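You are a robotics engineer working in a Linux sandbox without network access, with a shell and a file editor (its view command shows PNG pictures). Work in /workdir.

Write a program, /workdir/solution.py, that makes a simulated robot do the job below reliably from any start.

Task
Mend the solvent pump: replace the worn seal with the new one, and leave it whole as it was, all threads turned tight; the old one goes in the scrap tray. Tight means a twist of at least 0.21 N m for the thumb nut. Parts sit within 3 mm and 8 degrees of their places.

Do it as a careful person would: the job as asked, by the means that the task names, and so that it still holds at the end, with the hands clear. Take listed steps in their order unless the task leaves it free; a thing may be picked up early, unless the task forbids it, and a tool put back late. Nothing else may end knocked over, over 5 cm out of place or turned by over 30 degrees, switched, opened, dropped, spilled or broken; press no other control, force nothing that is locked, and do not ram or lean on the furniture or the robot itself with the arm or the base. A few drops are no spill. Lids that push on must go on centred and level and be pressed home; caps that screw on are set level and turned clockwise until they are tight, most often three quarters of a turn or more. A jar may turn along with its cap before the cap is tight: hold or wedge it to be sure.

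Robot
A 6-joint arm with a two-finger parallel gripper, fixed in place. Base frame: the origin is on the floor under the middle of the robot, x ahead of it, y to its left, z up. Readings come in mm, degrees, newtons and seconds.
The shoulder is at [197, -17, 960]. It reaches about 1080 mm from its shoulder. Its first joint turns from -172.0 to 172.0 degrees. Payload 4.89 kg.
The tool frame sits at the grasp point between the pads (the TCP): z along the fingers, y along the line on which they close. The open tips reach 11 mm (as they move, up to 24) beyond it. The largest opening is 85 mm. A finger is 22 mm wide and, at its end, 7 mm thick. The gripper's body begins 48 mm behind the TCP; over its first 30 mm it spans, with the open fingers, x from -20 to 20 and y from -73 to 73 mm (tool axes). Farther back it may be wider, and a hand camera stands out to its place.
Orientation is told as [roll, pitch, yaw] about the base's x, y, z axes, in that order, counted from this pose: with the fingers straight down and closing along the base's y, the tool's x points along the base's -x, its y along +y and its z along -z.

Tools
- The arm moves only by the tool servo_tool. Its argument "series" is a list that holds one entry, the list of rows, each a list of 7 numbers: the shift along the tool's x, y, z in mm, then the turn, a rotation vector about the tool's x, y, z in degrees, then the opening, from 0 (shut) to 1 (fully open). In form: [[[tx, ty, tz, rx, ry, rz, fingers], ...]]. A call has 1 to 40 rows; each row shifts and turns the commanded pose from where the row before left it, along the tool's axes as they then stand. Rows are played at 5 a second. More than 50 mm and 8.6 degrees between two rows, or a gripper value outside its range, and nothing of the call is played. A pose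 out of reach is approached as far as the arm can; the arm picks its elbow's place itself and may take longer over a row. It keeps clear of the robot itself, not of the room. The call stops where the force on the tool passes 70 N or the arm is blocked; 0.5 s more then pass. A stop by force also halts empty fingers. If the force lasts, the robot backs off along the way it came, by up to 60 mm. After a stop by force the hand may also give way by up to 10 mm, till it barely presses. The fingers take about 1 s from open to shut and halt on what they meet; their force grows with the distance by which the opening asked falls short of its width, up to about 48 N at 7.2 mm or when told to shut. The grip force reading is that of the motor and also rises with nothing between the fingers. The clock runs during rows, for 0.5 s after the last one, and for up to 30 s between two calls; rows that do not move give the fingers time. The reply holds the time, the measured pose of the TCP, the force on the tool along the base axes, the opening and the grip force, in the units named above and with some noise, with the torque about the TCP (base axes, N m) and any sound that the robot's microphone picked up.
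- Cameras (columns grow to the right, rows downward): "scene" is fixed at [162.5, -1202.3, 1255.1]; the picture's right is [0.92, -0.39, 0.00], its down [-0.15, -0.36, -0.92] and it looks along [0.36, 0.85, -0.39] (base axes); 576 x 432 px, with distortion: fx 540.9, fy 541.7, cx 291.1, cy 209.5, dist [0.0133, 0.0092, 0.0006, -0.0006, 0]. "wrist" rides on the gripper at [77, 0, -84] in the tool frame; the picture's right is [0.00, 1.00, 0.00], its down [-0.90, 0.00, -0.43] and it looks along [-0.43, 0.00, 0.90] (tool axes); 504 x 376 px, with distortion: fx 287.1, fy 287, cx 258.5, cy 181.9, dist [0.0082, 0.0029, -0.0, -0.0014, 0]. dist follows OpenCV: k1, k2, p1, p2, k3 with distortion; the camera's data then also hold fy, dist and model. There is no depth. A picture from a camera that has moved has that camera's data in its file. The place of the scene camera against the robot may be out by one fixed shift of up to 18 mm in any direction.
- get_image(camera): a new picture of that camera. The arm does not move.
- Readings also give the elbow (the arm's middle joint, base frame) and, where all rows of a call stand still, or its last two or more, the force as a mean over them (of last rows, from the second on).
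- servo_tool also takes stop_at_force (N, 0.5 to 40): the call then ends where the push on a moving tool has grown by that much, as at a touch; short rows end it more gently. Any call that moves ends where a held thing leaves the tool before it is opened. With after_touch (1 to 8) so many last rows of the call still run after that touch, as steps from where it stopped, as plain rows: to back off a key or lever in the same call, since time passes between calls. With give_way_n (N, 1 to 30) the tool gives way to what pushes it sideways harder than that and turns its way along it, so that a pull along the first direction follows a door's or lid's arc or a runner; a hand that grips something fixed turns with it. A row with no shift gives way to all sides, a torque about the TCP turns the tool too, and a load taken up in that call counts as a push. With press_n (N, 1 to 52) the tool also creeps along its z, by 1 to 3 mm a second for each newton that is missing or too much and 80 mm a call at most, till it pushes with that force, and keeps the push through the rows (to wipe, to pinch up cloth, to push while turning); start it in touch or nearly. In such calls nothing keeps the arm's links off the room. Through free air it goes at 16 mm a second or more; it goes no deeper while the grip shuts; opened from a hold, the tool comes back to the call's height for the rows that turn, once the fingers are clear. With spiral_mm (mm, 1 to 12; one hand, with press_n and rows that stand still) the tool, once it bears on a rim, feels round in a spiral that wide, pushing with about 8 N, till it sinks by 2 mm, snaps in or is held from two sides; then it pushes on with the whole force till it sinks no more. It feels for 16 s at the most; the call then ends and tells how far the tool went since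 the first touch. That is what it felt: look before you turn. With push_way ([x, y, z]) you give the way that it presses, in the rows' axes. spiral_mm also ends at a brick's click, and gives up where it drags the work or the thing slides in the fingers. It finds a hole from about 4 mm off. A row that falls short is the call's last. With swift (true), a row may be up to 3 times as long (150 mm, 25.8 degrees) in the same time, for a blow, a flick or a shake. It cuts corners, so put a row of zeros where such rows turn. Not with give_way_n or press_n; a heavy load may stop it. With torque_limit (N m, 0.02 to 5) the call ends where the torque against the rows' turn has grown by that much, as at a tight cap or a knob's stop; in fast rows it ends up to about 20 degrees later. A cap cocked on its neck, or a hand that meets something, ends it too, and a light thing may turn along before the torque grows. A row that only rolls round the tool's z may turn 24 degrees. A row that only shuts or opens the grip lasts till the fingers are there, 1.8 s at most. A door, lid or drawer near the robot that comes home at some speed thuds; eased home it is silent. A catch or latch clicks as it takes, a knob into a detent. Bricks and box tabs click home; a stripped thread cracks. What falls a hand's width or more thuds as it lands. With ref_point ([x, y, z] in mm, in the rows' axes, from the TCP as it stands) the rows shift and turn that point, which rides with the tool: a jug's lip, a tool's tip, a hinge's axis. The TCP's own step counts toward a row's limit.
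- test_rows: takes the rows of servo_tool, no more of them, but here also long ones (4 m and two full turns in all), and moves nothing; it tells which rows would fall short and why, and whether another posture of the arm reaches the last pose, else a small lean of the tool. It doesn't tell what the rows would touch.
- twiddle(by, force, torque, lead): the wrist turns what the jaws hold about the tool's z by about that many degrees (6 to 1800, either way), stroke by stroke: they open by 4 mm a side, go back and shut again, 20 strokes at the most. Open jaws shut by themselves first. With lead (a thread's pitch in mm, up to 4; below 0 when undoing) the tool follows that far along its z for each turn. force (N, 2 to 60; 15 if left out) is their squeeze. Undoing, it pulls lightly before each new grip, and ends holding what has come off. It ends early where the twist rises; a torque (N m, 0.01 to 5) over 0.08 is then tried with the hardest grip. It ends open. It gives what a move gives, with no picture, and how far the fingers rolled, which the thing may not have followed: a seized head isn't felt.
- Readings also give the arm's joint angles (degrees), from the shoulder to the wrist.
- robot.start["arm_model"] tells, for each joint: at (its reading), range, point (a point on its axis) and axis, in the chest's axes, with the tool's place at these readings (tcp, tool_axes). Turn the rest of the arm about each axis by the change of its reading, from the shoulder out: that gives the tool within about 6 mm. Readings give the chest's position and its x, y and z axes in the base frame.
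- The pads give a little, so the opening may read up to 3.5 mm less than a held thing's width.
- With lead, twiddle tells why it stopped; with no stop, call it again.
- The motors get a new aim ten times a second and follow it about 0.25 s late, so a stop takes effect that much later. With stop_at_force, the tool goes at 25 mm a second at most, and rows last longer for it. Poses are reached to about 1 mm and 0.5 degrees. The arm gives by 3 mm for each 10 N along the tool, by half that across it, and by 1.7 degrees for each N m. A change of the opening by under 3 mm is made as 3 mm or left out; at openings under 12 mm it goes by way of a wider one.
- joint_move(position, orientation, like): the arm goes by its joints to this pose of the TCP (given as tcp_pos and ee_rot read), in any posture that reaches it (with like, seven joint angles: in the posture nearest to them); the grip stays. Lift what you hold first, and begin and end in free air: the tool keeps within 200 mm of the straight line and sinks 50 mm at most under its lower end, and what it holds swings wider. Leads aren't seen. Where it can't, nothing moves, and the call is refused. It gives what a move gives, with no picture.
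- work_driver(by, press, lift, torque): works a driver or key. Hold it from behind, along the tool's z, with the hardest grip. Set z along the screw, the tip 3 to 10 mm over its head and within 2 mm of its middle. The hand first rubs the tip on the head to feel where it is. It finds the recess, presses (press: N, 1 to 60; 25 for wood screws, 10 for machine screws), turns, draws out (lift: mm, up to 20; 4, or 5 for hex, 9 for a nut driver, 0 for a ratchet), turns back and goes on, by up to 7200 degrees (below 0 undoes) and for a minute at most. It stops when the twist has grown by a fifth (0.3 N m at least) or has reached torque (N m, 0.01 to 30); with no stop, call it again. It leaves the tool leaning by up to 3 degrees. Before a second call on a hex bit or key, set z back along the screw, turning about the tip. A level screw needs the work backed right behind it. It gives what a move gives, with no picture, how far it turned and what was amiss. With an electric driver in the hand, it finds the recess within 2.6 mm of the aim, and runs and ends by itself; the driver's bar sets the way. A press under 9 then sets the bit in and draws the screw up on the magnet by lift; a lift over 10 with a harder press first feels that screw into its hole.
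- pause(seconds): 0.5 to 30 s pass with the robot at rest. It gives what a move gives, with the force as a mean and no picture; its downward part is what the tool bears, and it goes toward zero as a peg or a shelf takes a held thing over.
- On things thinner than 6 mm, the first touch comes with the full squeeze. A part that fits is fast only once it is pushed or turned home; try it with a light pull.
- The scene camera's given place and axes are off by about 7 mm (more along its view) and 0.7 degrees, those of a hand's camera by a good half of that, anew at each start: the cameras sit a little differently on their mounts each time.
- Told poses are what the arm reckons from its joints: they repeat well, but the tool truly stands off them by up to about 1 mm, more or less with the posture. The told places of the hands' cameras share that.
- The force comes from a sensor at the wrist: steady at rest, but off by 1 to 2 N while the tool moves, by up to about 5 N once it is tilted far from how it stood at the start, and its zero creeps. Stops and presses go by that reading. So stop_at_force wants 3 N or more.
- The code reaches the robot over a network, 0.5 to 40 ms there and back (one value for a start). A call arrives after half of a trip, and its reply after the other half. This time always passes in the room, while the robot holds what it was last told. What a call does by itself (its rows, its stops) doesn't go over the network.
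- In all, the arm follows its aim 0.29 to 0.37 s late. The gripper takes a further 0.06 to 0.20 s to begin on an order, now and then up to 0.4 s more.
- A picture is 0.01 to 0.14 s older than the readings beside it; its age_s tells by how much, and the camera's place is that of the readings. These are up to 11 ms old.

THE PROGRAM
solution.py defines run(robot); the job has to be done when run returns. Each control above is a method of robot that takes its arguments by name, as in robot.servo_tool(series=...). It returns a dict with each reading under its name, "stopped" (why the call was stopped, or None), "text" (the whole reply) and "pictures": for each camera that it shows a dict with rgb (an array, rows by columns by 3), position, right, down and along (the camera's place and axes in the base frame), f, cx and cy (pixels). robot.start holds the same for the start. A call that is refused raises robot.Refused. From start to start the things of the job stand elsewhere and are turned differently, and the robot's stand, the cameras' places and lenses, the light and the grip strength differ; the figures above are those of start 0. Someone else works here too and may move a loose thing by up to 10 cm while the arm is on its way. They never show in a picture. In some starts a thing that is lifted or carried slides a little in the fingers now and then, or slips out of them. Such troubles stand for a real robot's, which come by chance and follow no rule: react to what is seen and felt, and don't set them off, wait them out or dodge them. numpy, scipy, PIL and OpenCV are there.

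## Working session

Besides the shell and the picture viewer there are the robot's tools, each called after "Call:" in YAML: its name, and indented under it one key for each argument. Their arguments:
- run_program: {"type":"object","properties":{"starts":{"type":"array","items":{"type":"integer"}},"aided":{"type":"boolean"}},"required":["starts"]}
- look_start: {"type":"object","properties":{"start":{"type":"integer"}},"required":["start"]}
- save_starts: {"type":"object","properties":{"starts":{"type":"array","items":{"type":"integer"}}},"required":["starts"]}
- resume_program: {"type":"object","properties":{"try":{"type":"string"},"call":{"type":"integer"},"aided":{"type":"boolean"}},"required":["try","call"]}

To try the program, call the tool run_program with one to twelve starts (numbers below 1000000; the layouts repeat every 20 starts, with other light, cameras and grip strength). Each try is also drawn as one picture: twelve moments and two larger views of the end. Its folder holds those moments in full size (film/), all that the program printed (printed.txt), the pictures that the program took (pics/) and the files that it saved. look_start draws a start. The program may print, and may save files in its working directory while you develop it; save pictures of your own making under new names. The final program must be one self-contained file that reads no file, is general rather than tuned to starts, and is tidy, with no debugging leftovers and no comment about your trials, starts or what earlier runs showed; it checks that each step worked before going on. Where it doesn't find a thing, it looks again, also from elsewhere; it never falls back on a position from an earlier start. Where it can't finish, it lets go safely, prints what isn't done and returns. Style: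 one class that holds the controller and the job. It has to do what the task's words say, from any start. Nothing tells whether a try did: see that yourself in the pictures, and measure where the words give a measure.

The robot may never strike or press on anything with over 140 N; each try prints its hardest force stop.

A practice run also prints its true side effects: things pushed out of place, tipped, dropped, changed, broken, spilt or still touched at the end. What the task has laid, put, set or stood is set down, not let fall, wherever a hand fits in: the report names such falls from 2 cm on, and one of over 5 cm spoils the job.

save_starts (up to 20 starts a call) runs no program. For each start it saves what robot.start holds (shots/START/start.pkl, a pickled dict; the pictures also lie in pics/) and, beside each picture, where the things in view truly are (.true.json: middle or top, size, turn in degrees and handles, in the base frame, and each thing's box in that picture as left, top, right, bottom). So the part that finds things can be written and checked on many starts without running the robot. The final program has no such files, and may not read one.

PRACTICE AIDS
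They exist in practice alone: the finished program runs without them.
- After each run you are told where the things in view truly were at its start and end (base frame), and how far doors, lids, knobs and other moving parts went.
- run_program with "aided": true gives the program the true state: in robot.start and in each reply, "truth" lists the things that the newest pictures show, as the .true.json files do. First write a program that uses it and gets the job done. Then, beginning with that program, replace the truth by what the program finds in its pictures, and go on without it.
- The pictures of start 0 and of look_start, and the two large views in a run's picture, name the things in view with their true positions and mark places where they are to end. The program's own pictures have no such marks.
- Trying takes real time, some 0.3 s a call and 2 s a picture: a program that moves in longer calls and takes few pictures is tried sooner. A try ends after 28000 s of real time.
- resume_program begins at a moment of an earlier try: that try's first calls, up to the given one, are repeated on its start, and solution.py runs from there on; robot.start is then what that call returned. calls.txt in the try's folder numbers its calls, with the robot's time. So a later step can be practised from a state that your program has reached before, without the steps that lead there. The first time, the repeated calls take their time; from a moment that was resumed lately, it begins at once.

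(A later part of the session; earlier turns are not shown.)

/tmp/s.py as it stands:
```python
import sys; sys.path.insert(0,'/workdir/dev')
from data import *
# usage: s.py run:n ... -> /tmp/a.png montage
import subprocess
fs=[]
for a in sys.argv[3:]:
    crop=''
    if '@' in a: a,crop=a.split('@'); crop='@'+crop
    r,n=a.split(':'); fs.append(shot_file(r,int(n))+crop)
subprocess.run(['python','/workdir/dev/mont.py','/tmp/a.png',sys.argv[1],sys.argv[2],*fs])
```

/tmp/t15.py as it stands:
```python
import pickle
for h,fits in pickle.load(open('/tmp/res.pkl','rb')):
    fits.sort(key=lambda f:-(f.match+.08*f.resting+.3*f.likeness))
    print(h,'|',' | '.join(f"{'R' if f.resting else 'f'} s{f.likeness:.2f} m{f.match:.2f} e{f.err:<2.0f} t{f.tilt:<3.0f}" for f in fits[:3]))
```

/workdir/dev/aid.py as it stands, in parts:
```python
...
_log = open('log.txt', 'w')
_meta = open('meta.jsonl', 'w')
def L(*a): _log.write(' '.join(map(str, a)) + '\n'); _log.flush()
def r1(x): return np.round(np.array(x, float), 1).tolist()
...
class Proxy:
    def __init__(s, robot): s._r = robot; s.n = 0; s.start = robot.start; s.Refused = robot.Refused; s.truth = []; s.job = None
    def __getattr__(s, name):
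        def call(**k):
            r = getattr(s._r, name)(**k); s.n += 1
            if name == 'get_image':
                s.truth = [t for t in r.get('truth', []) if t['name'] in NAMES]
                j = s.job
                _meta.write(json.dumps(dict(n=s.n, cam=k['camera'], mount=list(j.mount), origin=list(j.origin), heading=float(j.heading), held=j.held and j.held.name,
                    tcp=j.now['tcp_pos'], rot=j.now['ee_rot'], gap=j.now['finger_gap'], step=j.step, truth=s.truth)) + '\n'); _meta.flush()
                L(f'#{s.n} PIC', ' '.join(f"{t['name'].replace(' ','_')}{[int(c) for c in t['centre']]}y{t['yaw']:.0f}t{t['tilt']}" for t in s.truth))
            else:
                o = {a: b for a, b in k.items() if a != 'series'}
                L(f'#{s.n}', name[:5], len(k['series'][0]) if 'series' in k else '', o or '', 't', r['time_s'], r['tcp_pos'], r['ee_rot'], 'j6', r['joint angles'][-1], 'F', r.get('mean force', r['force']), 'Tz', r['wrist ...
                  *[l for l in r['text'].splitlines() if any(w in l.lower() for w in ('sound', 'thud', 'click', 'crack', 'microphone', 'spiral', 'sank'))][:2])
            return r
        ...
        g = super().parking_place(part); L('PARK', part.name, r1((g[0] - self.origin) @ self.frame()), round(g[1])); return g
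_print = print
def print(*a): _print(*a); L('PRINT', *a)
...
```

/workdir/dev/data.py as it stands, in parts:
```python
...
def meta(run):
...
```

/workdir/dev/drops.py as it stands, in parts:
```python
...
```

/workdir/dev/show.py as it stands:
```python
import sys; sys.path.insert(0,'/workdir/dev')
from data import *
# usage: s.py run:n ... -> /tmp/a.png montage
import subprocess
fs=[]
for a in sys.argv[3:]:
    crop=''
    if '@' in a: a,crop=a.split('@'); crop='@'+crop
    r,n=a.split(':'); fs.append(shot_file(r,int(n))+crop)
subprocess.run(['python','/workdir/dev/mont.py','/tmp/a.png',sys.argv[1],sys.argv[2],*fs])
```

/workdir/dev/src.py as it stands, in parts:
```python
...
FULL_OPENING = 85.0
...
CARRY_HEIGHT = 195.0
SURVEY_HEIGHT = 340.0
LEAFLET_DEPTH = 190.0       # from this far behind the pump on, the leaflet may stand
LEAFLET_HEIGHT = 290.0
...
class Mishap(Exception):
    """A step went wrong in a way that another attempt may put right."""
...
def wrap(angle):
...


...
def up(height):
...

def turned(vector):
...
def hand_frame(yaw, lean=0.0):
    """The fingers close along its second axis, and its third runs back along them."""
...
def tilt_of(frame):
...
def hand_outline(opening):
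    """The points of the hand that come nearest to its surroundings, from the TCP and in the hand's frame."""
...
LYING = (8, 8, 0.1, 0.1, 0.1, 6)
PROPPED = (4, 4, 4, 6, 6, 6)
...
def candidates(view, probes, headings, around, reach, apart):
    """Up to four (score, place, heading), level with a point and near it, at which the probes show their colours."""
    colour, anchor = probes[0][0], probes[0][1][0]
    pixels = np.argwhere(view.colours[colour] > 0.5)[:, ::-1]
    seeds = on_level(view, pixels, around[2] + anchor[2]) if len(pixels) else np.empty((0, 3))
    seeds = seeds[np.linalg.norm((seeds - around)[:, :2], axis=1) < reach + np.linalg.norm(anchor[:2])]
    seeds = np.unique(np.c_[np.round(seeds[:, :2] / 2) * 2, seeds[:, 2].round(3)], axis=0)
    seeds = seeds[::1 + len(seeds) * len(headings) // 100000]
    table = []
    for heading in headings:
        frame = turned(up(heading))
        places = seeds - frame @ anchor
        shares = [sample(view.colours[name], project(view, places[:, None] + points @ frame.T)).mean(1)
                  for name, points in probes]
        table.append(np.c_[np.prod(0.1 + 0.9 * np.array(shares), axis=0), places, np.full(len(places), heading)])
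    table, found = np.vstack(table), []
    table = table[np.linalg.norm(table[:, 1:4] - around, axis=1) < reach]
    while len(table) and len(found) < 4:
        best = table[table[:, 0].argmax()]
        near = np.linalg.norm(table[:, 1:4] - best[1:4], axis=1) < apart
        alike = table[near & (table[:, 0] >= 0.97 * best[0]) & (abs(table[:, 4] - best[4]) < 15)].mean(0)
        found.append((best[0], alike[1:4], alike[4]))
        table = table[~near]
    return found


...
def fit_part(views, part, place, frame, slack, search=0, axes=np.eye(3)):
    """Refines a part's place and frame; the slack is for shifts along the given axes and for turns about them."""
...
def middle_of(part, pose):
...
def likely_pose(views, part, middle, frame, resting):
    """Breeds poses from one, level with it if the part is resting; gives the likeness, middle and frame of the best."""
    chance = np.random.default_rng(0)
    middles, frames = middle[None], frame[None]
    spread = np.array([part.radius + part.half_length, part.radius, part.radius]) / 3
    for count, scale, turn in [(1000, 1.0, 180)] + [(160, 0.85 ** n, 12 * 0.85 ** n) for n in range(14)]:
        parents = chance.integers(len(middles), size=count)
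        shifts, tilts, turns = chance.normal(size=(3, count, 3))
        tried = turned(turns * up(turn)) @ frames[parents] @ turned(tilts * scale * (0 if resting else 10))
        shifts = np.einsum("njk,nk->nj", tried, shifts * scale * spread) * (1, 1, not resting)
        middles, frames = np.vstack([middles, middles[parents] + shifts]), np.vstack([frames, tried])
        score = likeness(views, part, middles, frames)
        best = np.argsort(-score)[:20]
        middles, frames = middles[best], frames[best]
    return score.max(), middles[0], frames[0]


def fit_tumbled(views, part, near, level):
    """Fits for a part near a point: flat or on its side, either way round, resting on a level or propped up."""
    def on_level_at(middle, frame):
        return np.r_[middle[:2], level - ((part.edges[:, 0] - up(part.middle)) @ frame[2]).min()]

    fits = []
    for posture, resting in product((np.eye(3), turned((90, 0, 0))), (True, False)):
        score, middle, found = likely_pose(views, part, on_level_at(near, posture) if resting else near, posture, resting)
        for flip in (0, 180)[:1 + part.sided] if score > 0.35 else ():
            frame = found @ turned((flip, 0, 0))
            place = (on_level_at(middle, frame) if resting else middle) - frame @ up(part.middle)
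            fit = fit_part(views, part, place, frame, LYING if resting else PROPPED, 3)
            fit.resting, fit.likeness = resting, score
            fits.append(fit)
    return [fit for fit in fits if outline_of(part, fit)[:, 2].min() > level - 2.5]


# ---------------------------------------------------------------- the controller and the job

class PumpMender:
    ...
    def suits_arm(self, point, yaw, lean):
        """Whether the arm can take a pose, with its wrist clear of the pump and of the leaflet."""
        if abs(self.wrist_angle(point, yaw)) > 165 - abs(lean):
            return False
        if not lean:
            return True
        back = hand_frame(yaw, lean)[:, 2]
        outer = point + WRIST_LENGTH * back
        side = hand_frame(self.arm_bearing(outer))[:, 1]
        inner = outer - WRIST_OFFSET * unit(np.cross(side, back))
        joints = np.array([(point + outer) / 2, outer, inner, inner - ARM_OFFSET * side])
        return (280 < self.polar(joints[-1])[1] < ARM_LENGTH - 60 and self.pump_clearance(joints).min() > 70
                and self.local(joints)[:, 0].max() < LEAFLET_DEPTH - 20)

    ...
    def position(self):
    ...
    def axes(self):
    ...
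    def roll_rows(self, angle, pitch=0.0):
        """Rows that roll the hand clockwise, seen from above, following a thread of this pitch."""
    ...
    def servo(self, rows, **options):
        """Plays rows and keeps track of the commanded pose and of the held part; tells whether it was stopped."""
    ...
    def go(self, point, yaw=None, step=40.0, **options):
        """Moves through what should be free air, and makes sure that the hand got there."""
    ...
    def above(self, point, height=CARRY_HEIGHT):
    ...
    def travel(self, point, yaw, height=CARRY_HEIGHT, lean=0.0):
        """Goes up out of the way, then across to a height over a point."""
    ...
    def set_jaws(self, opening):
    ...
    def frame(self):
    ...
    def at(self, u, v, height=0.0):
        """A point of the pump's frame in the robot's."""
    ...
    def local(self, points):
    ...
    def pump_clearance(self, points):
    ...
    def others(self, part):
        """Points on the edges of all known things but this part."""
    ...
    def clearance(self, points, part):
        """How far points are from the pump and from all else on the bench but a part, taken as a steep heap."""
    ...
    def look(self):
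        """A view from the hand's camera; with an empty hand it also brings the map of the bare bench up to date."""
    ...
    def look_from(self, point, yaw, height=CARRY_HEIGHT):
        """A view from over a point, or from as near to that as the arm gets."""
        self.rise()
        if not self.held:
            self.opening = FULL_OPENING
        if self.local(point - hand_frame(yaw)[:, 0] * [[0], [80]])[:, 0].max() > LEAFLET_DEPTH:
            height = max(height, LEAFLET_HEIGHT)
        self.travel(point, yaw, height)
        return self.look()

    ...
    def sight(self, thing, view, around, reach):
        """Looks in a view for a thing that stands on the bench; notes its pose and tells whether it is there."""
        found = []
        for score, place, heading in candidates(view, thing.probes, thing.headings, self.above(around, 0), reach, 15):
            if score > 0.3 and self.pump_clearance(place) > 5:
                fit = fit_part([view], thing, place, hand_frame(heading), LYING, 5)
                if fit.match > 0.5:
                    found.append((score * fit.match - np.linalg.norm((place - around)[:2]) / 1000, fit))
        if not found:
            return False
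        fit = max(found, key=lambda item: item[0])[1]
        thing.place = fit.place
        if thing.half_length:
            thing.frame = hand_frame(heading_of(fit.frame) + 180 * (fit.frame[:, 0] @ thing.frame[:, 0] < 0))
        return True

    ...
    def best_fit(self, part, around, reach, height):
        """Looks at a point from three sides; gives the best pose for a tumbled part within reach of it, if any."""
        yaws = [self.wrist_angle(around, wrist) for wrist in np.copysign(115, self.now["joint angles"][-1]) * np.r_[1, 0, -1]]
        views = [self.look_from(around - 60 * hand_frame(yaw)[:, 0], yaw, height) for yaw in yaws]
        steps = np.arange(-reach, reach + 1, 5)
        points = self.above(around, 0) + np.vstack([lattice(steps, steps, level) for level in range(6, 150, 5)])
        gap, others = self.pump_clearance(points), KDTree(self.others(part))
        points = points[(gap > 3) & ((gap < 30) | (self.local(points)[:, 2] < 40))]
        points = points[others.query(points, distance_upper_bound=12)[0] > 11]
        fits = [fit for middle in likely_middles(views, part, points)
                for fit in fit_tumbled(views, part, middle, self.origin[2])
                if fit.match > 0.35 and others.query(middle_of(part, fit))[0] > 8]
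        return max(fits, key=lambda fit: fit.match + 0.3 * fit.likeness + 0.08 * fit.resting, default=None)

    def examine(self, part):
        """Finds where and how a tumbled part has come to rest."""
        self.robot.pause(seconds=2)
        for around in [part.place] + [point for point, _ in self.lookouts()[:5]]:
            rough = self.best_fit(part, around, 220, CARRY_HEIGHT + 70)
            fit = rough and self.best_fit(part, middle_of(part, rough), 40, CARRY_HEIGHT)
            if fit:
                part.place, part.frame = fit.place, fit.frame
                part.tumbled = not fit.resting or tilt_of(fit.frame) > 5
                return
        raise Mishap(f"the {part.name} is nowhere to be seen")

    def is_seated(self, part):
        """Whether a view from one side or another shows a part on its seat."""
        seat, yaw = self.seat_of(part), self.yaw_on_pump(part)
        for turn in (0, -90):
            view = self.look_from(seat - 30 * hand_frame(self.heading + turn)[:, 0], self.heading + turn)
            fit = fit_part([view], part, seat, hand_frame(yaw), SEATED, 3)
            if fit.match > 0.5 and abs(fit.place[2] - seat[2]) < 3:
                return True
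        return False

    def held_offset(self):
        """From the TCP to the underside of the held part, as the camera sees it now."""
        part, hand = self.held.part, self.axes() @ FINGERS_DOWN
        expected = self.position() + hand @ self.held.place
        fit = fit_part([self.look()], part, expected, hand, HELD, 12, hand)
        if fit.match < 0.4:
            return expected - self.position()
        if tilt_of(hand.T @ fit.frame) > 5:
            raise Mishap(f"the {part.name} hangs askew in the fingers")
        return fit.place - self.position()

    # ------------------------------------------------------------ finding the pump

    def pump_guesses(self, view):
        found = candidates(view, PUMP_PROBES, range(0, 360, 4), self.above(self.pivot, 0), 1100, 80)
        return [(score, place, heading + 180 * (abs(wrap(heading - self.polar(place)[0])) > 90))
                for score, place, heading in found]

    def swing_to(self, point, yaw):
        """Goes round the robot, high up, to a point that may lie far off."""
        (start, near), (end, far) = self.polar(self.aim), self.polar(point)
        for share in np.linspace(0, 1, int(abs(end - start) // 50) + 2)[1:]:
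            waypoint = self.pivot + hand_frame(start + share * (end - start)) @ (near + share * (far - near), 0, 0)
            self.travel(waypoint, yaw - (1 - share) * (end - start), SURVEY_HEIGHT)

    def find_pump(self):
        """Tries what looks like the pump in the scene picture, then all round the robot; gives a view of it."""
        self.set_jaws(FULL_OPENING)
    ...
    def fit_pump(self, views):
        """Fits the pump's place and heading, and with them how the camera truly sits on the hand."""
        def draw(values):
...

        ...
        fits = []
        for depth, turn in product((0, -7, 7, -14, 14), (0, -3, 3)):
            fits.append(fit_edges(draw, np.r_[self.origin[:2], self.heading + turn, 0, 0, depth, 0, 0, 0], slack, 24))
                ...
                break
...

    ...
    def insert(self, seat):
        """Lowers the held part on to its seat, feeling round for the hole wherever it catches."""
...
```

```bash
cd /workdir && python - <<'E'
s=open('dev/src.py').read()
def rep(a,b):
    global s
    assert s.count(a)==1,(s.count(a),a)
    s=s.replace(a,b)
rep("for count, scale, turn in [(1000, 1.0, 180)] + [(160, 0.85 ** n, 12 * 0.85 ** n) for n in range(14)]:",
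    "for count, shift, tilt, turn in [(1000, 1, 0, 180)] + [(160, *0.85 ** n * np.r_[1, 5, 12]) for n in range(14)]:")
rep("turned(tilts * scale * (0 if resting else 10))","turned(tilts * tilt * (not resting))")
rep("shifts * scale * spread","shifts * shift * spread")
rep('''            fit = fit_part(views, part, place, frame, LYING if resting else PROPPED, 3)
            fit.resting, fit.likeness = resting, score
            fits.append(fit)
''','''            for slack in (PROPPED, LYING)[:1 + resting]:
                fits.append(fit_part(views, part, place, frame, slack, 3))
                fits[-1].resting, fits[-1].likeness = slack == LYING, score
''')
rep("if fit.match > 0.5:\n                    found","if fit.match > 0.4:\n                    found")
rep("if fit.match > 0.5 and abs","if fit.match > 0.55 and abs")
rep("LEAFLET_DEPTH = 190.0 ","LEAFLET_DEPTH = 170.0 ")
rep("< LEAFLET_DEPTH - 20)","< LEAFLET_DEPTH)")
rep('''        if self.local(point - hand_frame(yaw)[:, 0] * [[0], [80]])[:, 0].max() > LEAFLET_DEPTH:
            height = max(height, LEAFLET_HEIGHT)
''','''        hand = self.above(point, 0) + hand_outline(FULL_OPENING) @ hand_frame(yaw).T
        if self.local(hand)[:, 0].max() > LEAFLET_DEPTH + 70:
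            height = max(height, LEAFLET_HEIGHT)
        while self.pump_clearance(hand + up(height)).min() < 20:
            height += 10
''')
rep('''        self.travel(point, yaw, height)
        return self.look()''','''        self.travel(point, yaw, max(height, CARRY_HEIGHT))
        if height < CARRY_HEIGHT:
            self.go(self.above(self.aim, height))
        return self.look()''')
rep("around - 60 * hand_frame(yaw)[:, 0]","around - height / 4 * hand_frame(yaw)[:, 0]")
rep('''            fit = rough and self.best_fit(part, middle_of(part, rough), 40, CARRY_HEIGHT)
''','''            middle = rough and middle_of(part, rough)
            fit = rough and self.best_fit(part, middle, 40, self.local(middle)[2] + 85)
''')
rep('''        return max(fits, key=lambda fit: fit.match + 0.3 * fit.likeness + 0.08 * fit.resting, default=None)
''','''        return max(fits, key=lambda fit: merit(part, fit), default=None)
''')
rep('''# ---------------------------------------------------------------- the controller''','''def merit(part, fit):
    """How good a fit for a tumbled part is; of two alike, one that rests, or points as expected, is likelier."""
    return (fit.match + 0.3 * fit.likeness + 0.08 * fit.resting + 0.2 * np.log(fit.edges)
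            + 0.02 * fit.frame[:, 2] @ part.frame[:, 2])


# ---------------------------------------------------------------- the controller''')
open('dev/src.py','w').write(s)

s=open('dev/aid.py').read()
i=s.index("    def held_offset"); j=s.index("_print = print")
s=s[:i]+'''    def held_offset(self):
        o = super().held_offset(); L('HELD', self.held.part.name, 'tool', r1(o @ self.axes()), 'expected', r1(self.held.place)); return o
    def best_grasp(self, part):
        g = super().best_grasp(part); L('GRASP', part.name, 'off', r1((g.point - middle_of(part, part)) @ g.hand), 'yaw', round(g.yaw), 'lean', g.lean, 'w', r1(g.width), 'cost', r1(g.cost),
            'room', r1(self.clearance(g.point + hand_outline(g.opening) @ g.hand.T, part).min())); return g
    def parking_place(self):
        g = super().parking_place(); L('PARK', self.held.part.name, r1(self.local(g[0])), round(g[1]), g[2]); return g
    def is_seated(self, part):
        ok = super().is_seated(part); L('SEATED', part.name, ok); return ok
    def in_tray(self, part):
        ok = super().in_tray(part); L('INTRAY', ok); return ok
    def best_fit(self, part, around, reach, height):
        n0, prior = len(self.robot.pics), part.frame.tolist()
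        f = super().best_fit(part, around, reach, height)
        P = self.robot.pics[n0:]
        T = [t for _, tr in P[::-1] for t in tr if t['name'] in part.name]
        if part.side:
            other = [o for o in self.nuts if o is not part][0]
            T = [t for t in T if np.linalg.norm(np.array(t['centre']) - middle_of(other, other)) > 9]
        t = T[0] if T else None
        err = r1(np.linalg.norm(f.place + f.frame @ up(31 if 'head' in part.name else part.height / 2) - t['centre'])) if f and t else None
        L('FIT', part.name, 'reach', reach, f and ('R' if f.resting else 'f', r1(self.local(f.place)), 'tilt', round(tilt_of(f.frame)), 'match', round(f.match, 2)), 'true tilt', t and t['tilt'], 'err', err)
        _fits.write(json.dumps(dict(name=part.name, pics=[n for n, _ in P], around=list(around), reach=reach, height=height, t=t, prior=prior,
            state={p.name: (list(p.place), p.frame.tolist(), getattr(p, 'on_pump')) for p in (*self.parts, self.tray)})) + '\\n'); _fits.flush()
        return f
'''+s[j:]
s=s.replace("_meta = open('meta.jsonl', 'w')","_meta = open('meta.jsonl', 'w')\n_fits = open('fits.jsonl', 'w')")
s=s.replace("s.job = None","s.job = None; s.pics = []")
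s=s.replace("                j = s.job\n","                j = s.job; s.pics.append((s.n, s.truth))\n")
s=s.replace("j.held and j.held.name","j.held and j.held.part.name")
open('dev/aid.py','w').write(s)
E
cat > dev/lab2.py <<'E'

class Lab(Dev):
    """Lets parts go on purpose during carries (safe leans only), so that the real recovery gets practice."""
    rng = None; dropped = None
    def toss(self):
        part = self.held.part; rng = self.rng
        for _ in range(200):
            p = self.at(rng.uniform(10, 110), rng.choice([-1, 1]) * rng.uniform(95, 190)); yaw = rng.uniform(-180, 180); lean = rng.choice([-45, -45, 35])
            if self.suits_arm(self.above(p, 150), yaw, lean) and KDTree(self.others(part)[:, :2]).query(p[:2])[0] > 45: break
        self.travel(p, yaw, lean=lean)
        self.go(self.above(p, rng.uniform(150, 195)))
        if part is self.bar: self.servo(self.roll_rows(rng.choice([-1, 1]) * rng.uniform(50, 90)))
        self.held = None; self.set_jaws(85)
        if part is self.bar: self.go(self.above(p, 200), yaw)
        part.on_pump, part.tumbled, part.place = False, True, self.above(self.position(), 0)
        L('TOSS', part.name, r1(self.local(p)), lean)
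        raise Mishap('tossed on purpose')
    def take(self, part):
        if self.rng is None:
            self.rng = np.random.default_rng(int(abs(self.robot.start['pictures']['wrist']['rgb'].astype(int).sum()))); self.dropped = set()
        super().take(part)
        if part.name not in self.dropped and self.step.startswith(('put_on', 'scrap')):
            self.dropped.add(part.name); self.toss()
Dev = Lab
E
python /tmp/t14.py 014 near; python /tmp/t15.py | grep -E "head|t180|t127|t16|t23|new seal|z11|z18|z66" | cut -c1-130; cat dev/src.py dev/aid.py > solution.py; python -m pyflakes dev/src.py
```

```text
40 pump head z31  t0   near d0   6s | R s0.89 m0.90 e1  t0   | f s0.89 m0.92 e1  t0   | f s1.02 m0.28 e11 t7  
40 new seal  z11  t90  near d1   6s | f s0.88 m0.91 e1  t89  | f s0.86 m0.91 e1  t89  | f s0.86 m0.86 e1  t91 
41 thumb nut z15  t127 near d1   2s | f s0.92 m0.80 e5  t54  | f s0.92 m0.76 e2  t126 | R s0.58 m0.61 e4  t90 
42 thumb nut z7   t180 near d1   5s | R s1.08 m0.75 e1  t180 | R s1.08 m0.75 e1  t180 | R s1.08 m0.66 e1  t0  
44 clamp bar z23  t16  near d0   2s | f s0.57 m0.95 e2  t16  | f s0.60 m0.92 e2  t16  | f s0.46 m0.55 e10 t4  
44 pump head z22  t90  near d0   6s | R s0.74 m0.65 e1  t90  | R s0.74 m0.64 e1  t90  | f s0.84 m0.61 e1  t91 
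44 worn seal z6   t180 near d0   3s | R s0.73 m0.88 e0  t0   | R s0.73 m0.88 e0  t0   | R s0.72 m0.86 e0  t0  
45 thumb nut z7   t180 near d0   4s | R s1.05 m0.66 e1  t180 | R s1.05 m0.66 e1  t180 | f s1.10 m0.69 e1  t174
45 pump head z31  t0   near d0   6s | R s0.61 m0.92 e1  t0   | R s0.61 m0.92 e1  t0   | f s0.61 m0.92 e1  t0  
45 worn seal z11  t90  near d1   4s | f s0.84 m0.92 e0  t91  | R s0.79 m0.84 e1  t90  | R s0.79 m0.84 e1  t90 
45 new seal  z11  t90  near d1   4s | R s0.97 m0.93 e1  t90  | R s0.97 m0.93 e1  t90  | R s0.97 m0.87 e1  t90 
46 thumb nut z18  t90  near d1   2s | f s0.76 m0.91 e1  t88  | f s0.56 m0.89 e2  t90  | R s0.56 m0.78 e4  t90 
46 pump head z31  t0   near d1   10s | R s0.67 m0.93 e1  t0   | R s0.67 m0.93 e1  t0   | R s0.67 m0.93 e1  t0  
47 thumb nut z122 t23  near d1   2s | f s0.95 m0.90 e1  t21  | f s0.95 m0.51 e5  t160 | f s0.80 m0.27 e6  t87 
50 worn seal z6   t180 near d1   2s | R s0.55 m0.86 e1  t0   | R s0.55 m0.86 e1  t0   | f s0.65 m0.86 e2  t9  
52 thumb nut z11  t0   near d1   6s | f s0.48 m0.97 e1  t0   | f s0.47 m0.97 e1  t1   | f s0.58 m0.88 e2  t8  
52 clamp bar z66  t0   near d0   1s | f s0.61 m0.83 e1  t2   | f s0.57 m0.80 e1  t1   | f s0.57 m0.33 e3  t73 
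55 new seal  z11  t90  near d1   6s | R s1.02 m0.90 e2  t90  | R s1.02 m0.90 e2  t90  | R s1.02 m0.90 e2  t90 
57 new seal  z6   t0   near d1   5s | R s0.85 m0.50 e1  t180 | R s0.85 m0.50 e1  t180 | R s0.85 m0.49 e1  t0  
python3.13: No module named pyflakes
```

```bash
cd /workdir && sed -i "s/self.go(self.above(p, rng.uniform(150, 195)))/self.go(self.above(p, 200 if part is self.bar else rng.uniform(165, 195)))/; s/rng.choice(\[-1, 1\]) \* rng.uniform(50, 90)/-np.sign(self.now['joint angles'][-1]) * rng.uniform(50, 90)/" dev/lab2.py && cat dev/src.py dev/aid.py dev/lab2.py > solution.py && python -c "import solution" && rm -f log.txt meta.jsonl fits.jsonl
```

```text
(no output)
```

Call:
run_program:
  starts: [60,61,64,65]
  aided: true

```text
start 60: the program crashed; ended at 31 s after 20 calls; force stops 0; side effects: none; picture: runs/015_start60/film.png
truly, at the start (base frame, mm): new seal middle [492.0, -202.0, 746.0], turned -154.0 degrees; pump head middle [515.0, -400.0, 831.0], turned -90.0 degrees; clamp bar middle [515.0, -400.0, 846.0], turned -90.0 degrees; thumb nut middle [515.0, -353.0, 860.0], turned -90.0 degrees; thumb nut middle [515.0, -447.0, 860.0], turned -90.0 degrees; scrap top [624.0, -678.0, 744.0], turned -101.0 degrees
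truly, at the end (base frame, mm): new seal middle [492.0, -202.0, 746.0], turned -154.0 degrees; pump head middle [515.0, -400.0, 831.0], turned -90.0 degrees; clamp bar middle [515.0, -400.0, 846.0], turned -90.0 degrees; thumb nut middle [515.0, -353.0, 860.0], turned -90.0 degrees; thumb nut middle [515.0, -447.0, 860.0], turned -90.0 degrees; scrap top [624.0, -678.0, 744.0], turned -101.0 degrees; pump leaflet middle [771.0, -374.0, 873.0], turned -95.0 degrees; scrap tray middle [624.0, -678.0, 752.0], turned -101.0 degrees
Traceback (most recent call last):
  File "solution.py", line 1198, in run
    try: job.mend()
         ~~~~~~~~^^
  File "solution.py", line 1121, in mend
    while steps and self.persist(*steps[0][1:]):
                    ~~~~~~~~~~~~^^^^^^^^^^^^^^^
  File "solution.py", line 1160, in persist
    return super().persist(action, *things)
           ~~~~~~~~~~~~~~~^^^^^^^^^^^^^^^^^
  File "solution.py", line 1108, in persist
    action(*things)
    ~~~~~~^^^^^^^^^
  File "solution.py", line 843, in survey
    if not any(self.sight(thing, view, self.origin, 520) for view in views):
           ~~~^^^^^^^^^^^^^^^^^^^^^^^^^^^^^^^^^^^^^^^^^^^^^^^^^^^^^^^^^^^^^
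  File "solution.py", line 843, in <genexpr>
    if not any(self.sight(thing, view, self.origin, 520) for view in views):
               ~~~~~~~~~~^^^^^^^^^^^^^^^^^^^^^^^^^^^^^^^
  File "solution.py", line 1167, in sight
    L('SIGHT', part.name, 'reach', reach, ok, r1(part.place) if ok else '', round(part.heading, 1), 'err', r1(e) if e is not None else None)
                                                                                  ^^^^^^^^^^^^
AttributeError: 'types.SimpleNamespace' object has no attribute 'heading'. Did you mean: 'headings'?

start 61: the program crashed; ended at 34 s after 20 calls; force stops 0; side effects: none; picture: runs/015_start61/film.png
truly, at the start (base frame, mm): new seal middle [614.0, -217.0, 746.0], turned 68.0 degrees; pump head middle [515.0, -350.0, 831.0], turned -90.0 degrees; clamp bar middle [515.0, -350.0, 846.0], turned -90.0 degrees; thumb nut middle [515.0, -303.0, 860.0], turned -90.0 degrees; thumb nut middle [515.0, -397.0, 860.0], turned -90.0 degrees; scrap top [593.0, -647.0, 744.0], turned -94.0 degrees
truly, at the end (base frame, mm): new seal middle [614.0, -217.0, 746.0], turned 68.0 degrees; pump head middle [515.0, -350.0, 831.0], turned -90.0 degrees; clamp bar middle [515.0, -350.0, 846.0], turned -90.0 degrees; thumb nut middle [515.0, -303.0, 860.0], turned -90.0 degrees; thumb nut middle [515.0, -397.0, 860.0], turned -90.0 degrees; scrap top [593.0, -647.0, 744.0], turned -94.0 degrees; scrap tray middle [593.0, -647.0, 752.0], turned -94.0 degrees; pump leaflet middle [788.0, -312.0, 873.0], turned -99.0 degrees
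Traceback (most recent call last):
  File "solution.py", line 1198, in run
    try: job.mend()
         ~~~~~~~~^^
  File "solution.py", line 1121, in mend
    while steps and self.persist(*steps[0][1:]):
                    ~~~~~~~~~~~~^^^^^^^^^^^^^^^
  File "solution.py", line 1160, in persist
    return super().persist(action, *things)
           ~~~~~~~~~~~~~~~^^^^^^^^^^^^^^^^^
  File "solution.py", line 1108, in persist
    action(*things)
    ~~~~~~^^^^^^^^^
  File "solution.py", line 843, in survey
    if not any(self.sight(thing, view, self.origin, 520) for view in views):
           ~~~^^^^^^^^^^^^^^^^^^^^^^^^^^^^^^^^^^^^^^^^^^^^^^^^^^^^^^^^^^^^^
  File "solution.py", line 843, in <genexpr>
    if not any(self.sight(thing, view, self.origin, 520) for view in views):
               ~~~~~~~~~~^^^^^^^^^^^^^^^^^^^^^^^^^^^^^^^
  File "solution.py", line 1167, in sight
    L('SIGHT', part.name, 'reach', reach, ok, r1(part.place) if ok else '', round(part.heading, 1), 'err', r1(e) if e is not None else None)
                                                                                  ^^^^^^^^^^^^
AttributeError: 'types.SimpleNamespace' object has no attribute 'heading'. Did you mean: 'headings'?

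start 64: the program crashed; ended at 31 s after 20 calls; force stops 0; side effects: none; picture: runs/015_start64/film.png
truly, at the start (base frame, mm): new seal middle [688.0, -153.0, 746.0], turned 163.0 degrees; pump head middle [615.0, -250.0, 831.0], turned -90.0 degrees; clamp bar middle [615.0, -250.0, 846.0], turned -90.0 degrees; thumb nut middle [615.0, -203.0, 860.0], turned -90.0 degrees; thumb nut middle [615.0, -297.0, 860.0], turned -90.0 degrees; scrap top [617.0, -485.0, 744.0], turned -115.0 degrees
truly, at the end (base frame, mm): new seal middle [688.0, -153.0, 746.0], turned 163.0 degrees; pump head middle [615.0, -250.0, 831.0], turned -90.0 degrees; clamp bar middle [615.0, -250.0, 846.0], turned -90.0 degrees; thumb nut middle [615.0, -203.0, 860.0], turned -90.0 degrees; thumb nut middle [615.0, -297.0, 860.0], turned -90.0 degrees; scrap top [617.0, -485.0, 744.0], turned -115.0 degrees; scrap tray middle [617.0, -485.0, 752.0], turned -115.0 degrees; pump leaflet middle [983.0, -377.0, 873.0], turned -89.0 degrees
Traceback (most recent call last):
  File "solution.py", line 1198, in run
    try: job.mend()
         ~~~~~~~~^^
  File "solution.py", line 1121, in mend
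    while steps and self.persist(*steps[0][1:]):
                    ~~~~~~~~~~~~^^^^^^^^^^^^^^^
  File "solution.py", line 1160, in persist
    return super().persist(action, *things)
           ~~~~~~~~~~~~~~~^^^^^^^^^^^^^^^^^
  File "solution.py", line 1108, in persist
    action(*things)
    ~~~~~~^^^^^^^^^
  File "solution.py", line 843, in survey
    if not any(self.sight(thing, view, self.origin, 520) for view in views):
           ~~~^^^^^^^^^^^^^^^^^^^^^^^^^^^^^^^^^^^^^^^^^^^^^^^^^^^^^^^^^^^^^
  File "solution.py", line 843, in <genexpr>
    if not any(self.sight(thing, view, self.origin, 520) for view in views):
               ~~~~~~~~~~^^^^^^^^^^^^^^^^^^^^^^^^^^^^^^^
  File "solution.py", line 1167, in sight
    L('SIGHT', part.name, 'reach', reach, ok, r1(part.place) if ok else '', round(part.heading, 1), 'err', r1(e) if e is not None else None)
                                                                                  ^^^^^^^^^^^^
AttributeError: 'types.SimpleNamespace' object has no attribute 'heading'. Did you mean: 'headings'?

start 65: the program crashed; ended at 53 s after 30 calls; force stops 0; side effects: none; picture: runs/015_start65/film.png
truly, at the start (base frame, mm): new seal middle [671.0, -41.0, 746.0], turned -129.0 degrees; pump head middle [465.0, -350.0, 831.0], turned -90.0 degrees; clamp bar middle [465.0, -350.0, 846.0], turned -90.0 degrees; thumb nut middle [465.0, -303.0, 860.0], turned -90.0 degrees; thumb nut middle [465.0, -397.0, 860.0], turned -90.0 degrees; scrap top [585.0, -592.0, 744.0], turned -110.0 degrees
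truly, at the end (base frame, mm): new seal middle [671.0, -41.0, 746.0], turned -129.0 degrees; pump head middle [465.0, -350.0, 831.0], turned -90.0 degrees; clamp bar middle [465.0, -350.0, 846.0], turned -90.0 degrees; thumb nut middle [465.0, -303.0, 860.0], turned -90.0 degrees; thumb nut middle [465.0, -397.0, 860.0], turned -90.0 degrees; scrap top [585.0, -592.0, 744.0], turned -110.0 degrees; scrap tray middle [585.0, -592.0, 752.0], turned -110.0 degrees; pump leaflet middle [822.0, -445.0, 873.0], turned -92.0 degrees
Setback: the close views do not match the pump.
Traceback (most recent call last):
  File "solution.py", line 1198, in run
    try: job.mend()
         ~~~~~~~~^^
  File "solution.py", line 1121, in mend
    while steps and self.persist(*steps[0][1:]):
                    ~~~~~~~~~~~~^^^^^^^^^^^^^^^
  File "solution.py", line 1160, in persist
    return super().persist(action, *things)
           ~~~~~~~~~~~~~~~^^^^^^^^^^^^^^^^^
  File "solution.py", line 1108, in persist
    action(*things)
    ~~~~~~^^^^^^^^^
  File "solution.py", line 843, in survey
    if not any(self.sight(thing, view, self.origin, 520) for view in views):
           ~~~^^^^^^^^^^^^^^^^^^^^^^^^^^^^^^^^^^^^^^^^^^^^^^^^^^^^^^^^^^^^^
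  File "solution.py", line 843, in <genexpr>
    if not any(self.sight(thing, view, self.origin, 520) for view in views):
               ~~~~~~~~~~^^^^^^^^^^^^^^^^^^^^^^^^^^^^^^^
  File "solution.py", line 1167, in sight
    L('SIGHT', part.name, 'reach', reach, ok, r1(part.place) if ok else '', round(part.heading, 1), 'err', r1(e) if e is not None else None)
                                                                                  ^^^^^^^^^^^^
AttributeError: 'types.SimpleNamespace' object has no attribute 'heading'. Did you mean: 'headings'?
```

```bash
cd /workdir && sed -i "s/round(part.heading, 1)/round(heading_of(part.frame), 1)/" dev/aid.py && cat dev/src.py dev/aid.py dev/lab2.py > solution.py && cut -c1-200 runs/015_start65/log.txt | head -32 && python - <<'E'
import sys; sys.path.insert(0,'/workdir/dev')
from data import *; from src import *
run='015_start65'; Ms=meta(run); ns=list(Ms); print([(n,Ms[n]['cam'],np.round(Ms[n]['origin'],1).tolist(),round(Ms[n]['heading'],1)) for n in ns[:10]])
E
python dev/show.py 3 0.8 $(python -c "
import sys; sys.path.insert(0,'dev')
from data import *
print(*[f'015_start65:{n}' for n in list(meta('015_start65'))[:6]])")
```

```text
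===== measure_pump 
#1 servo 1  t 0.9 [340.0, -460.1, 1149.6] [-0.1, 0.0, 0.1] j6 -73.1 F [0.41, -0.04, -0.17] Tz 0.0 gap 85.3 0.0 
#2 PIC new_seal[671, -41, 746]y-129t0 pump_head[465, -350, 831]y-90t0 clamp_bar[465, -350, 846]y-90t0 thumb_nut[465, -303, 860]y-90t0 thumb_nut[465, -397, 860]y-90t0
#3 servo 5  t 2.6 [420.8, -392.0, 1079.4] [0.3, -0.1, -4.0] j6 -58.0 F [0.0, 0.4, 0.3] Tz 0.01 gap 85.3 0.1 
#4 PIC new_seal[671, -41, 746]y-129t0 pump_head[465, -350, 831]y-90t0 clamp_bar[465, -350, 846]y-90t0 thumb_nut[465, -303, 860]y-90t0 thumb_nut[465, -397, 860]y-90t0 scrap_tray[585, -592, 752]y-110t0
#5 servo 21  t 7.6 [460.2, -354.0, 935.3] [0.2, -0.3, -160.7] j6 104.8 F [-0.5, -1.1, 0.7] Tz 0.01 gap 85.3 0.0 
#6 PIC new_seal[671, -41, 746]y-129t0 pump_head[465, -350, 831]y-90t0 clamp_bar[465, -350, 846]y-90t0 thumb_nut[465, -303, 860]y-90t0 thumb_nut[465, -397, 860]y-90t0 scrap_tray[585, -592, 752]y-110t0
#7 servo 15  t 11.3 [460.2, -354.0, 935.4] [-0.2, -0.2, -56.0] j6 0.0 F [0.5, -0.5, -0.2] Tz -0.01 gap 85.3 0.0 
#8 PIC new_seal[671, -41, 746]y-129t0 pump_head[465, -350, 831]y-90t0 clamp_bar[465, -350, 846]y-90t0 thumb_nut[465, -303, 860]y-90t0 thumb_nut[465, -397, 860]y-90t0 scrap_tray[585, -592, 752]y-110t0
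#9 servo 15  t 14.9 [460.3, -354.0, 935.3] [-0.1, -0.1, 49.0] j6 -105.1 F [0.1, 0.0, -0.5] Tz 0.02 gap 85.3 0.1 
#10 PIC new_seal[671, -41, 746]y-129t0 pump_head[465, -350, 831]y-90t0 clamp_bar[465, -350, 846]y-90t0 thumb_nut[465, -303, 860]y-90t0 thumb_nut[465, -397, 860]y-90t0 scrap_tray[585, -592, 752]y-110t0
PRINT Setback: the close views do not match the pump.
#11 servo 1  t 22.4 [460.3, -354.0, 935.4] [-0.1, -0.1, 49.0] j6 -105.0 F [0.12, -0.14, -0.35] Tz 0.02 gap 85.3 0.0 
#12 PIC new_seal[671, -41, 746]y-129t0 pump_head[465, -350, 831]y-90t0 clamp_bar[465, -350, 846]y-90t0 thumb_nut[465, -303, 860]y-90t0 thumb_nut[465, -397, 860]y-90t0 scrap_tray[585, -592, 752]y-110t0
#13 servo 8  t 24.7 [420.4, -391.8, 1080.6] [0.1, 0.1, -4.1] j6 -57.9 F [0.6, 0.1, -0.2] Tz -0.01 gap 85.3 0.1 
#14 PIC new_seal[671, -41, 746]y-129t0 pump_head[465, -350, 831]y-90t0 clamp_bar[465, -350, 846]y-90t0 thumb_nut[465, -303, 860]y-90t0 thumb_nut[465, -397, 860]y-90t0 scrap_tray[585, -592, 752]y-110t0
#15 servo 21  t 29.8 [462.6, -352.5, 936.4] [-0.2, -0.2, -160.5] j6 104.9 F [-0.2, -0.2, 0.0] Tz 0.02 gap 85.3 0.1 
#16 PIC new_seal[671, -41, 746]y-129t0 pump_head[465, -350, 831]y-90t0 clamp_bar[465, -350, 846]y-90t0 thumb_nut[465, -303, 860]y-90t0 thumb_nut[465, -397, 860]y-90t0 scrap_tray[585, -592, 752]y-110t0
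#17 servo 15  t 33.4 [462.8, -352.0, 935.2] [0.0, 0.1, -55.5] j6 -0.2 F [0.2, 0.3, -0.2] Tz 0.0 gap 85.3 0.2 
#18 PIC new_seal[671, -41, 746]y-129t0 pump_head[465, -350, 831]y-90t0 clamp_bar[465, -350, 846]y-90t0 thumb_nut[465, -303, 860]y-90t0 thumb_nut[465, -397, 860]y-90t0 scrap_tray[585, -592, 752]y-110t0
#19 servo 15  t 37.1 [462.9, -351.9, 935.2] [0.1, 0.2, 49.4] j6 -104.9 F [0.0, 0.0, 0.1] Tz 0.02 gap 85.3 0.1 
#20 PIC new_seal[671, -41, 746]y-129t0 pump_head[465, -350, 831]y-90t0 clamp_bar[465, -350, 846]y-90t0 thumb_nut[465, -303, 860]y-90t0 thumb_nut[465, -397, 860]y-90t0 scrap_tray[585, -592, 752]y-110t0
PUMP [466.0, -349.8, 740.0] 0.12 [ 2.57 -0.16 10.85 -0.51  0.18  0.25]
#21 servo 8  t 40.3 [466.4, -396.7, 935.7] [0.2, 0.2, 0.2] j6 -58.1 F [-0.3, 0.7, 0.2] Tz 0.0 gap 0.0 34.5 
#22 servo 2 {'stop_at_force': 4} t 42.2 [465.7, -396.9, 908.3] [0.2, 0.2, 0.2] j6 -58.3 F [0.0, -0.5, 0.6] Tz 0.03 gap 0.0 35.2 
#23 servo 20 {'stop_at_force': 4} t 45.0 [465.6, -396.9, 896.9] [0.2, 0.2, 0.2] j6 -58.3 F [0.1, -0.1, 0.2] Tz 0.01 gap 0.0 34.6 stopped in row 11: the force on the tool changed by as much as was aske
#24 servo 2  t 46.0 [465.6, -397.1, 936.1] [-0.3, 0.0, 0.2] j6 -58.2 F [0.4, -0.4, 0.6] Tz -0.01 gap 0.0 34.9 
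PUMP [466.0, -349.8, 740.9] 0.15 [ 2.58  0.2  10.04 -0.52  0.18  0.23]
===== survey 
#25 servo 5  t 48.1 [465.5, -348.8, 1080.5] [-0.2, -0.1, 0.2] j6 -55.4 F [0.3, 0.1, -0.1] Tz -0.01 gap 85.3 0.0 
#26 PIC new_seal[671, -41, 746]y-129t0 pump_head[465, -350, 831]y-90t0 clamp_bar[465, -350, 846]y-90t0 thumb_nut[465, -303, 860]y-90t0 thumb_nut[465, -397, 860]y-90t0 scrap_tray[585, -592, 752]y-110t0
#27 servo 7  t 50.2 [595.7, -188.8, 1080.7] [-0.2, -0.1, 0.2] j6 -33.2 F [-0.4, 0.3, -0.6] Tz 0.01 gap 85.3 0.1 
[(2, 'scene', [0.0, 0.0, 740.0], 0.0), (4, 'wrist', [0.0, 0.0, 740.0], 0.0), (6, 'wrist', [460.5, -353.5, 740.0], 352.0), (8, 'wrist', [460.5, -353.5, 740.0], 352.0), (10, 'wrist', [460.5, -353.5, 740.0], 352.0), (12, 'scene', [460.5, -353.5, 740.0], 352.0), (14, 'wrist', [460.5, -353.5, 740.0], 352.0), (16, 'wrist', [462.6, -351.9, 740.0], 2.0), (18, 'wrist', [462.6, -351.9, 740.0], 2.0), (20, 'wrist', [462.6, -351.9, 740.0], 2.0)]
```

View /tmp/a.png

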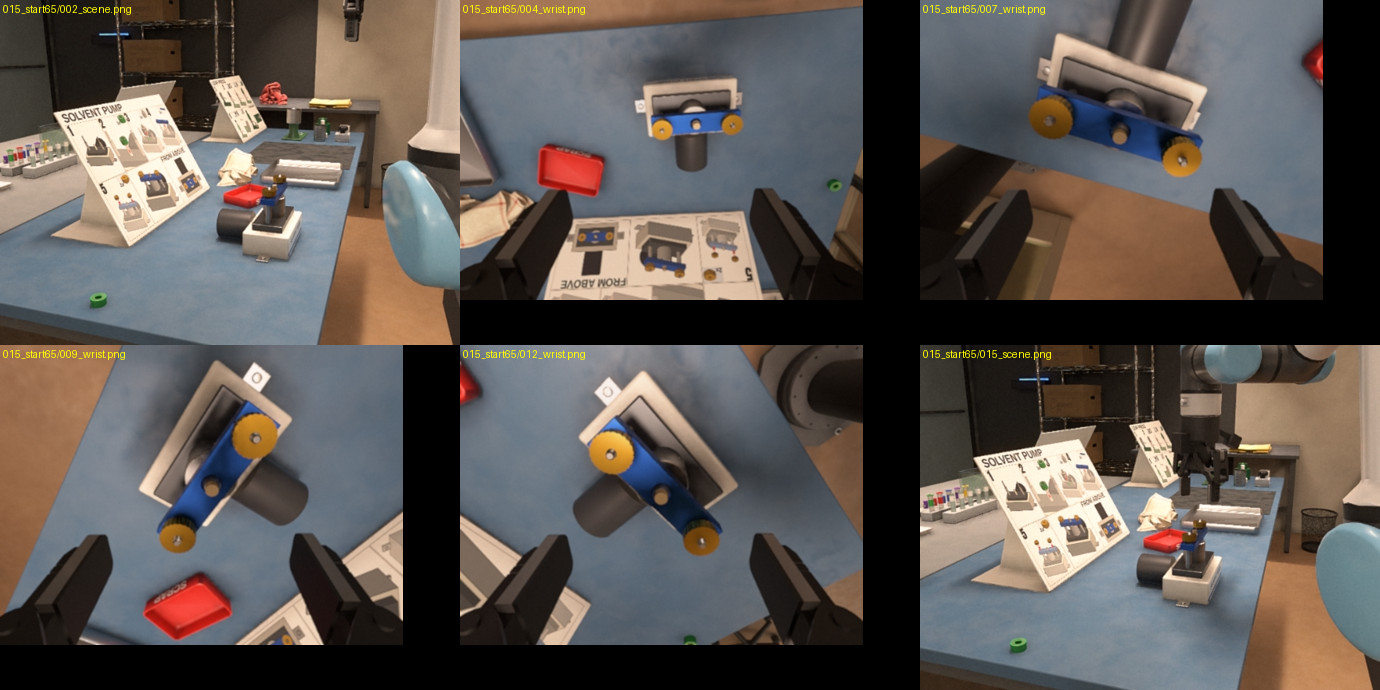

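```bash
cd /workdir && python - <<'E'
s=open('dev/src.py').read()
a='''        alike = table[near & (table[:, 0] >= 0.97 * best[0]) & (abs(table[:, 4] - best[4]) < 15)].mean(0)
        found.append((best[0], alike[1:4], alike[4]))
'''
b='''        turns = wrap(2 * (table[:, 4] - best[4])) / 2
        alike = near & (table[:, 0] >= 0.97 * best[0]) & (abs(turns) < 15)
        found.append((best[0], table[alike, 1:4].mean(0), best[4] + turns[alike].mean()))
'''
assert a in s; s=s.replace(a,b)
s=s.replace("product((0, -7, 7, -14, 14), (0, -3, 3))","product((0, -7, 7, -14, 14), (0, -3, 3, -6, 6))")
open('dev/src.py','w').write(s)
E
cat dev/src.py dev/aid.py dev/lab2.py > solution.py
```

```text
(no output)
```

Call:
run_program:
  starts: [60,65]
  aided: true

```text
start 60: the program ran to its end; ended at 598 s after 281 calls; force stops 0; side effects: pm seal worn on the floor; pm seal worn was dropped, not set down; picture: runs/016_start60/film.png
truly, at the start (base frame, mm): new seal middle [492.0, -202.0, 746.0], turned -154.0 degrees; pump head middle [515.0, -400.0, 831.0], turned -90.0 degrees; clamp bar middle [515.0, -400.0, 846.0], turned -90.0 degrees; thumb nut middle [515.0, -353.0, 860.0], turned -90.0 degrees; thumb nut middle [515.0, -447.0, 860.0], turned -90.0 degrees; scrap top [624.0, -678.0, 744.0], turned -101.0 degrees
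truly, at the end (base frame, mm): new seal middle [492.0, -202.0, 746.0], turned -154.0 degrees; pump head middle [625.0, -321.0, 771.0], turned -90.0 degrees; clamp bar middle [584.0, -141.0, 746.0], turned 0.0 degrees; thumb nut middle [566.0, -540.0, 747.0], turned 47.0 degrees; thumb nut middle [586.0, -260.0, 747.0], turned 47.0 degrees; scrap top [624.0, -678.0, 744.0], turned -101.0 degrees; pump leaflet middle [841.0, -362.0, 873.0], turned -82.0 degrees; scrap tray middle [624.0, -678.0, 752.0], turned -101.0 degrees
Setback: tossed on purpose.
Setback: the fingers did not close on the worn seal.
Setback: the fingers met something on their way to the worn seal.
Setback: the fingers met something on their way to the worn seal.
Setback: the fingers met something on their way to the worn seal.
Setback: the fingers did not close on the worn seal.
Not done: put the worn seal in the scrap tray; put on the new seal; put on the pump head; put on the clamp bar; put on the right thumb nut; put on the left thumb nut; tighten the right thumb nut; tighten the left thumb nut.

start 65: the program ran to its end; ended at 1074 s after 487 calls; force stops 0; side effects: none; picture: runs/016_start65/film.png
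truly, at the start (base frame, mm): new seal middle [671.0, -41.0, 746.0], turned -129.0 degrees; pump head middle [465.0, -350.0, 831.0], turned -90.0 degrees; clamp bar middle [465.0, -350.0, 846.0], turned -90.0 degrees; thumb nut middle [465.0, -303.0, 860.0], turned -90.0 degrees; thumb nut middle [465.0, -397.0, 860.0], turned -90.0 degrees; scrap top [585.0, -592.0, 744.0], turned -110.0 degrees
truly, at the end (base frame, mm): pump head middle [464.0, -350.0, 831.0], turned -15.0 degrees; clamp bar middle [506.0, -240.0, 746.0], turned -9.0 degrees; thumb nut middle [595.0, -440.0, 747.0], turned 47.0 degrees; thumb nut middle [586.0, -259.0, 747.0], turned 47.0 degrees; worn seal middle [585.0, -594.0, 755.0], turned -180.0 degrees; scrap top [586.0, -592.0, 744.0], turned -111.0 degrees
Setback: tossed on purpose.
Setback: tossed on purpose.
Setback: tossed on purpose.
Setback: tossed on purpose.
Setback: the fingers met something on their way to the clamp bar.
Setback: the fingers met something on their way to the clamp bar.
Setback: the clamp bar is no longer where it was.
Setback: the fingers met something on their way to the clamp bar.
Setback: the clamp bar is no longer where it was.
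Not done: put on the clamp bar; put on the right thumb nut; put on the left thumb nut; tighten the right thumb nut; tighten the left thumb nut.
```

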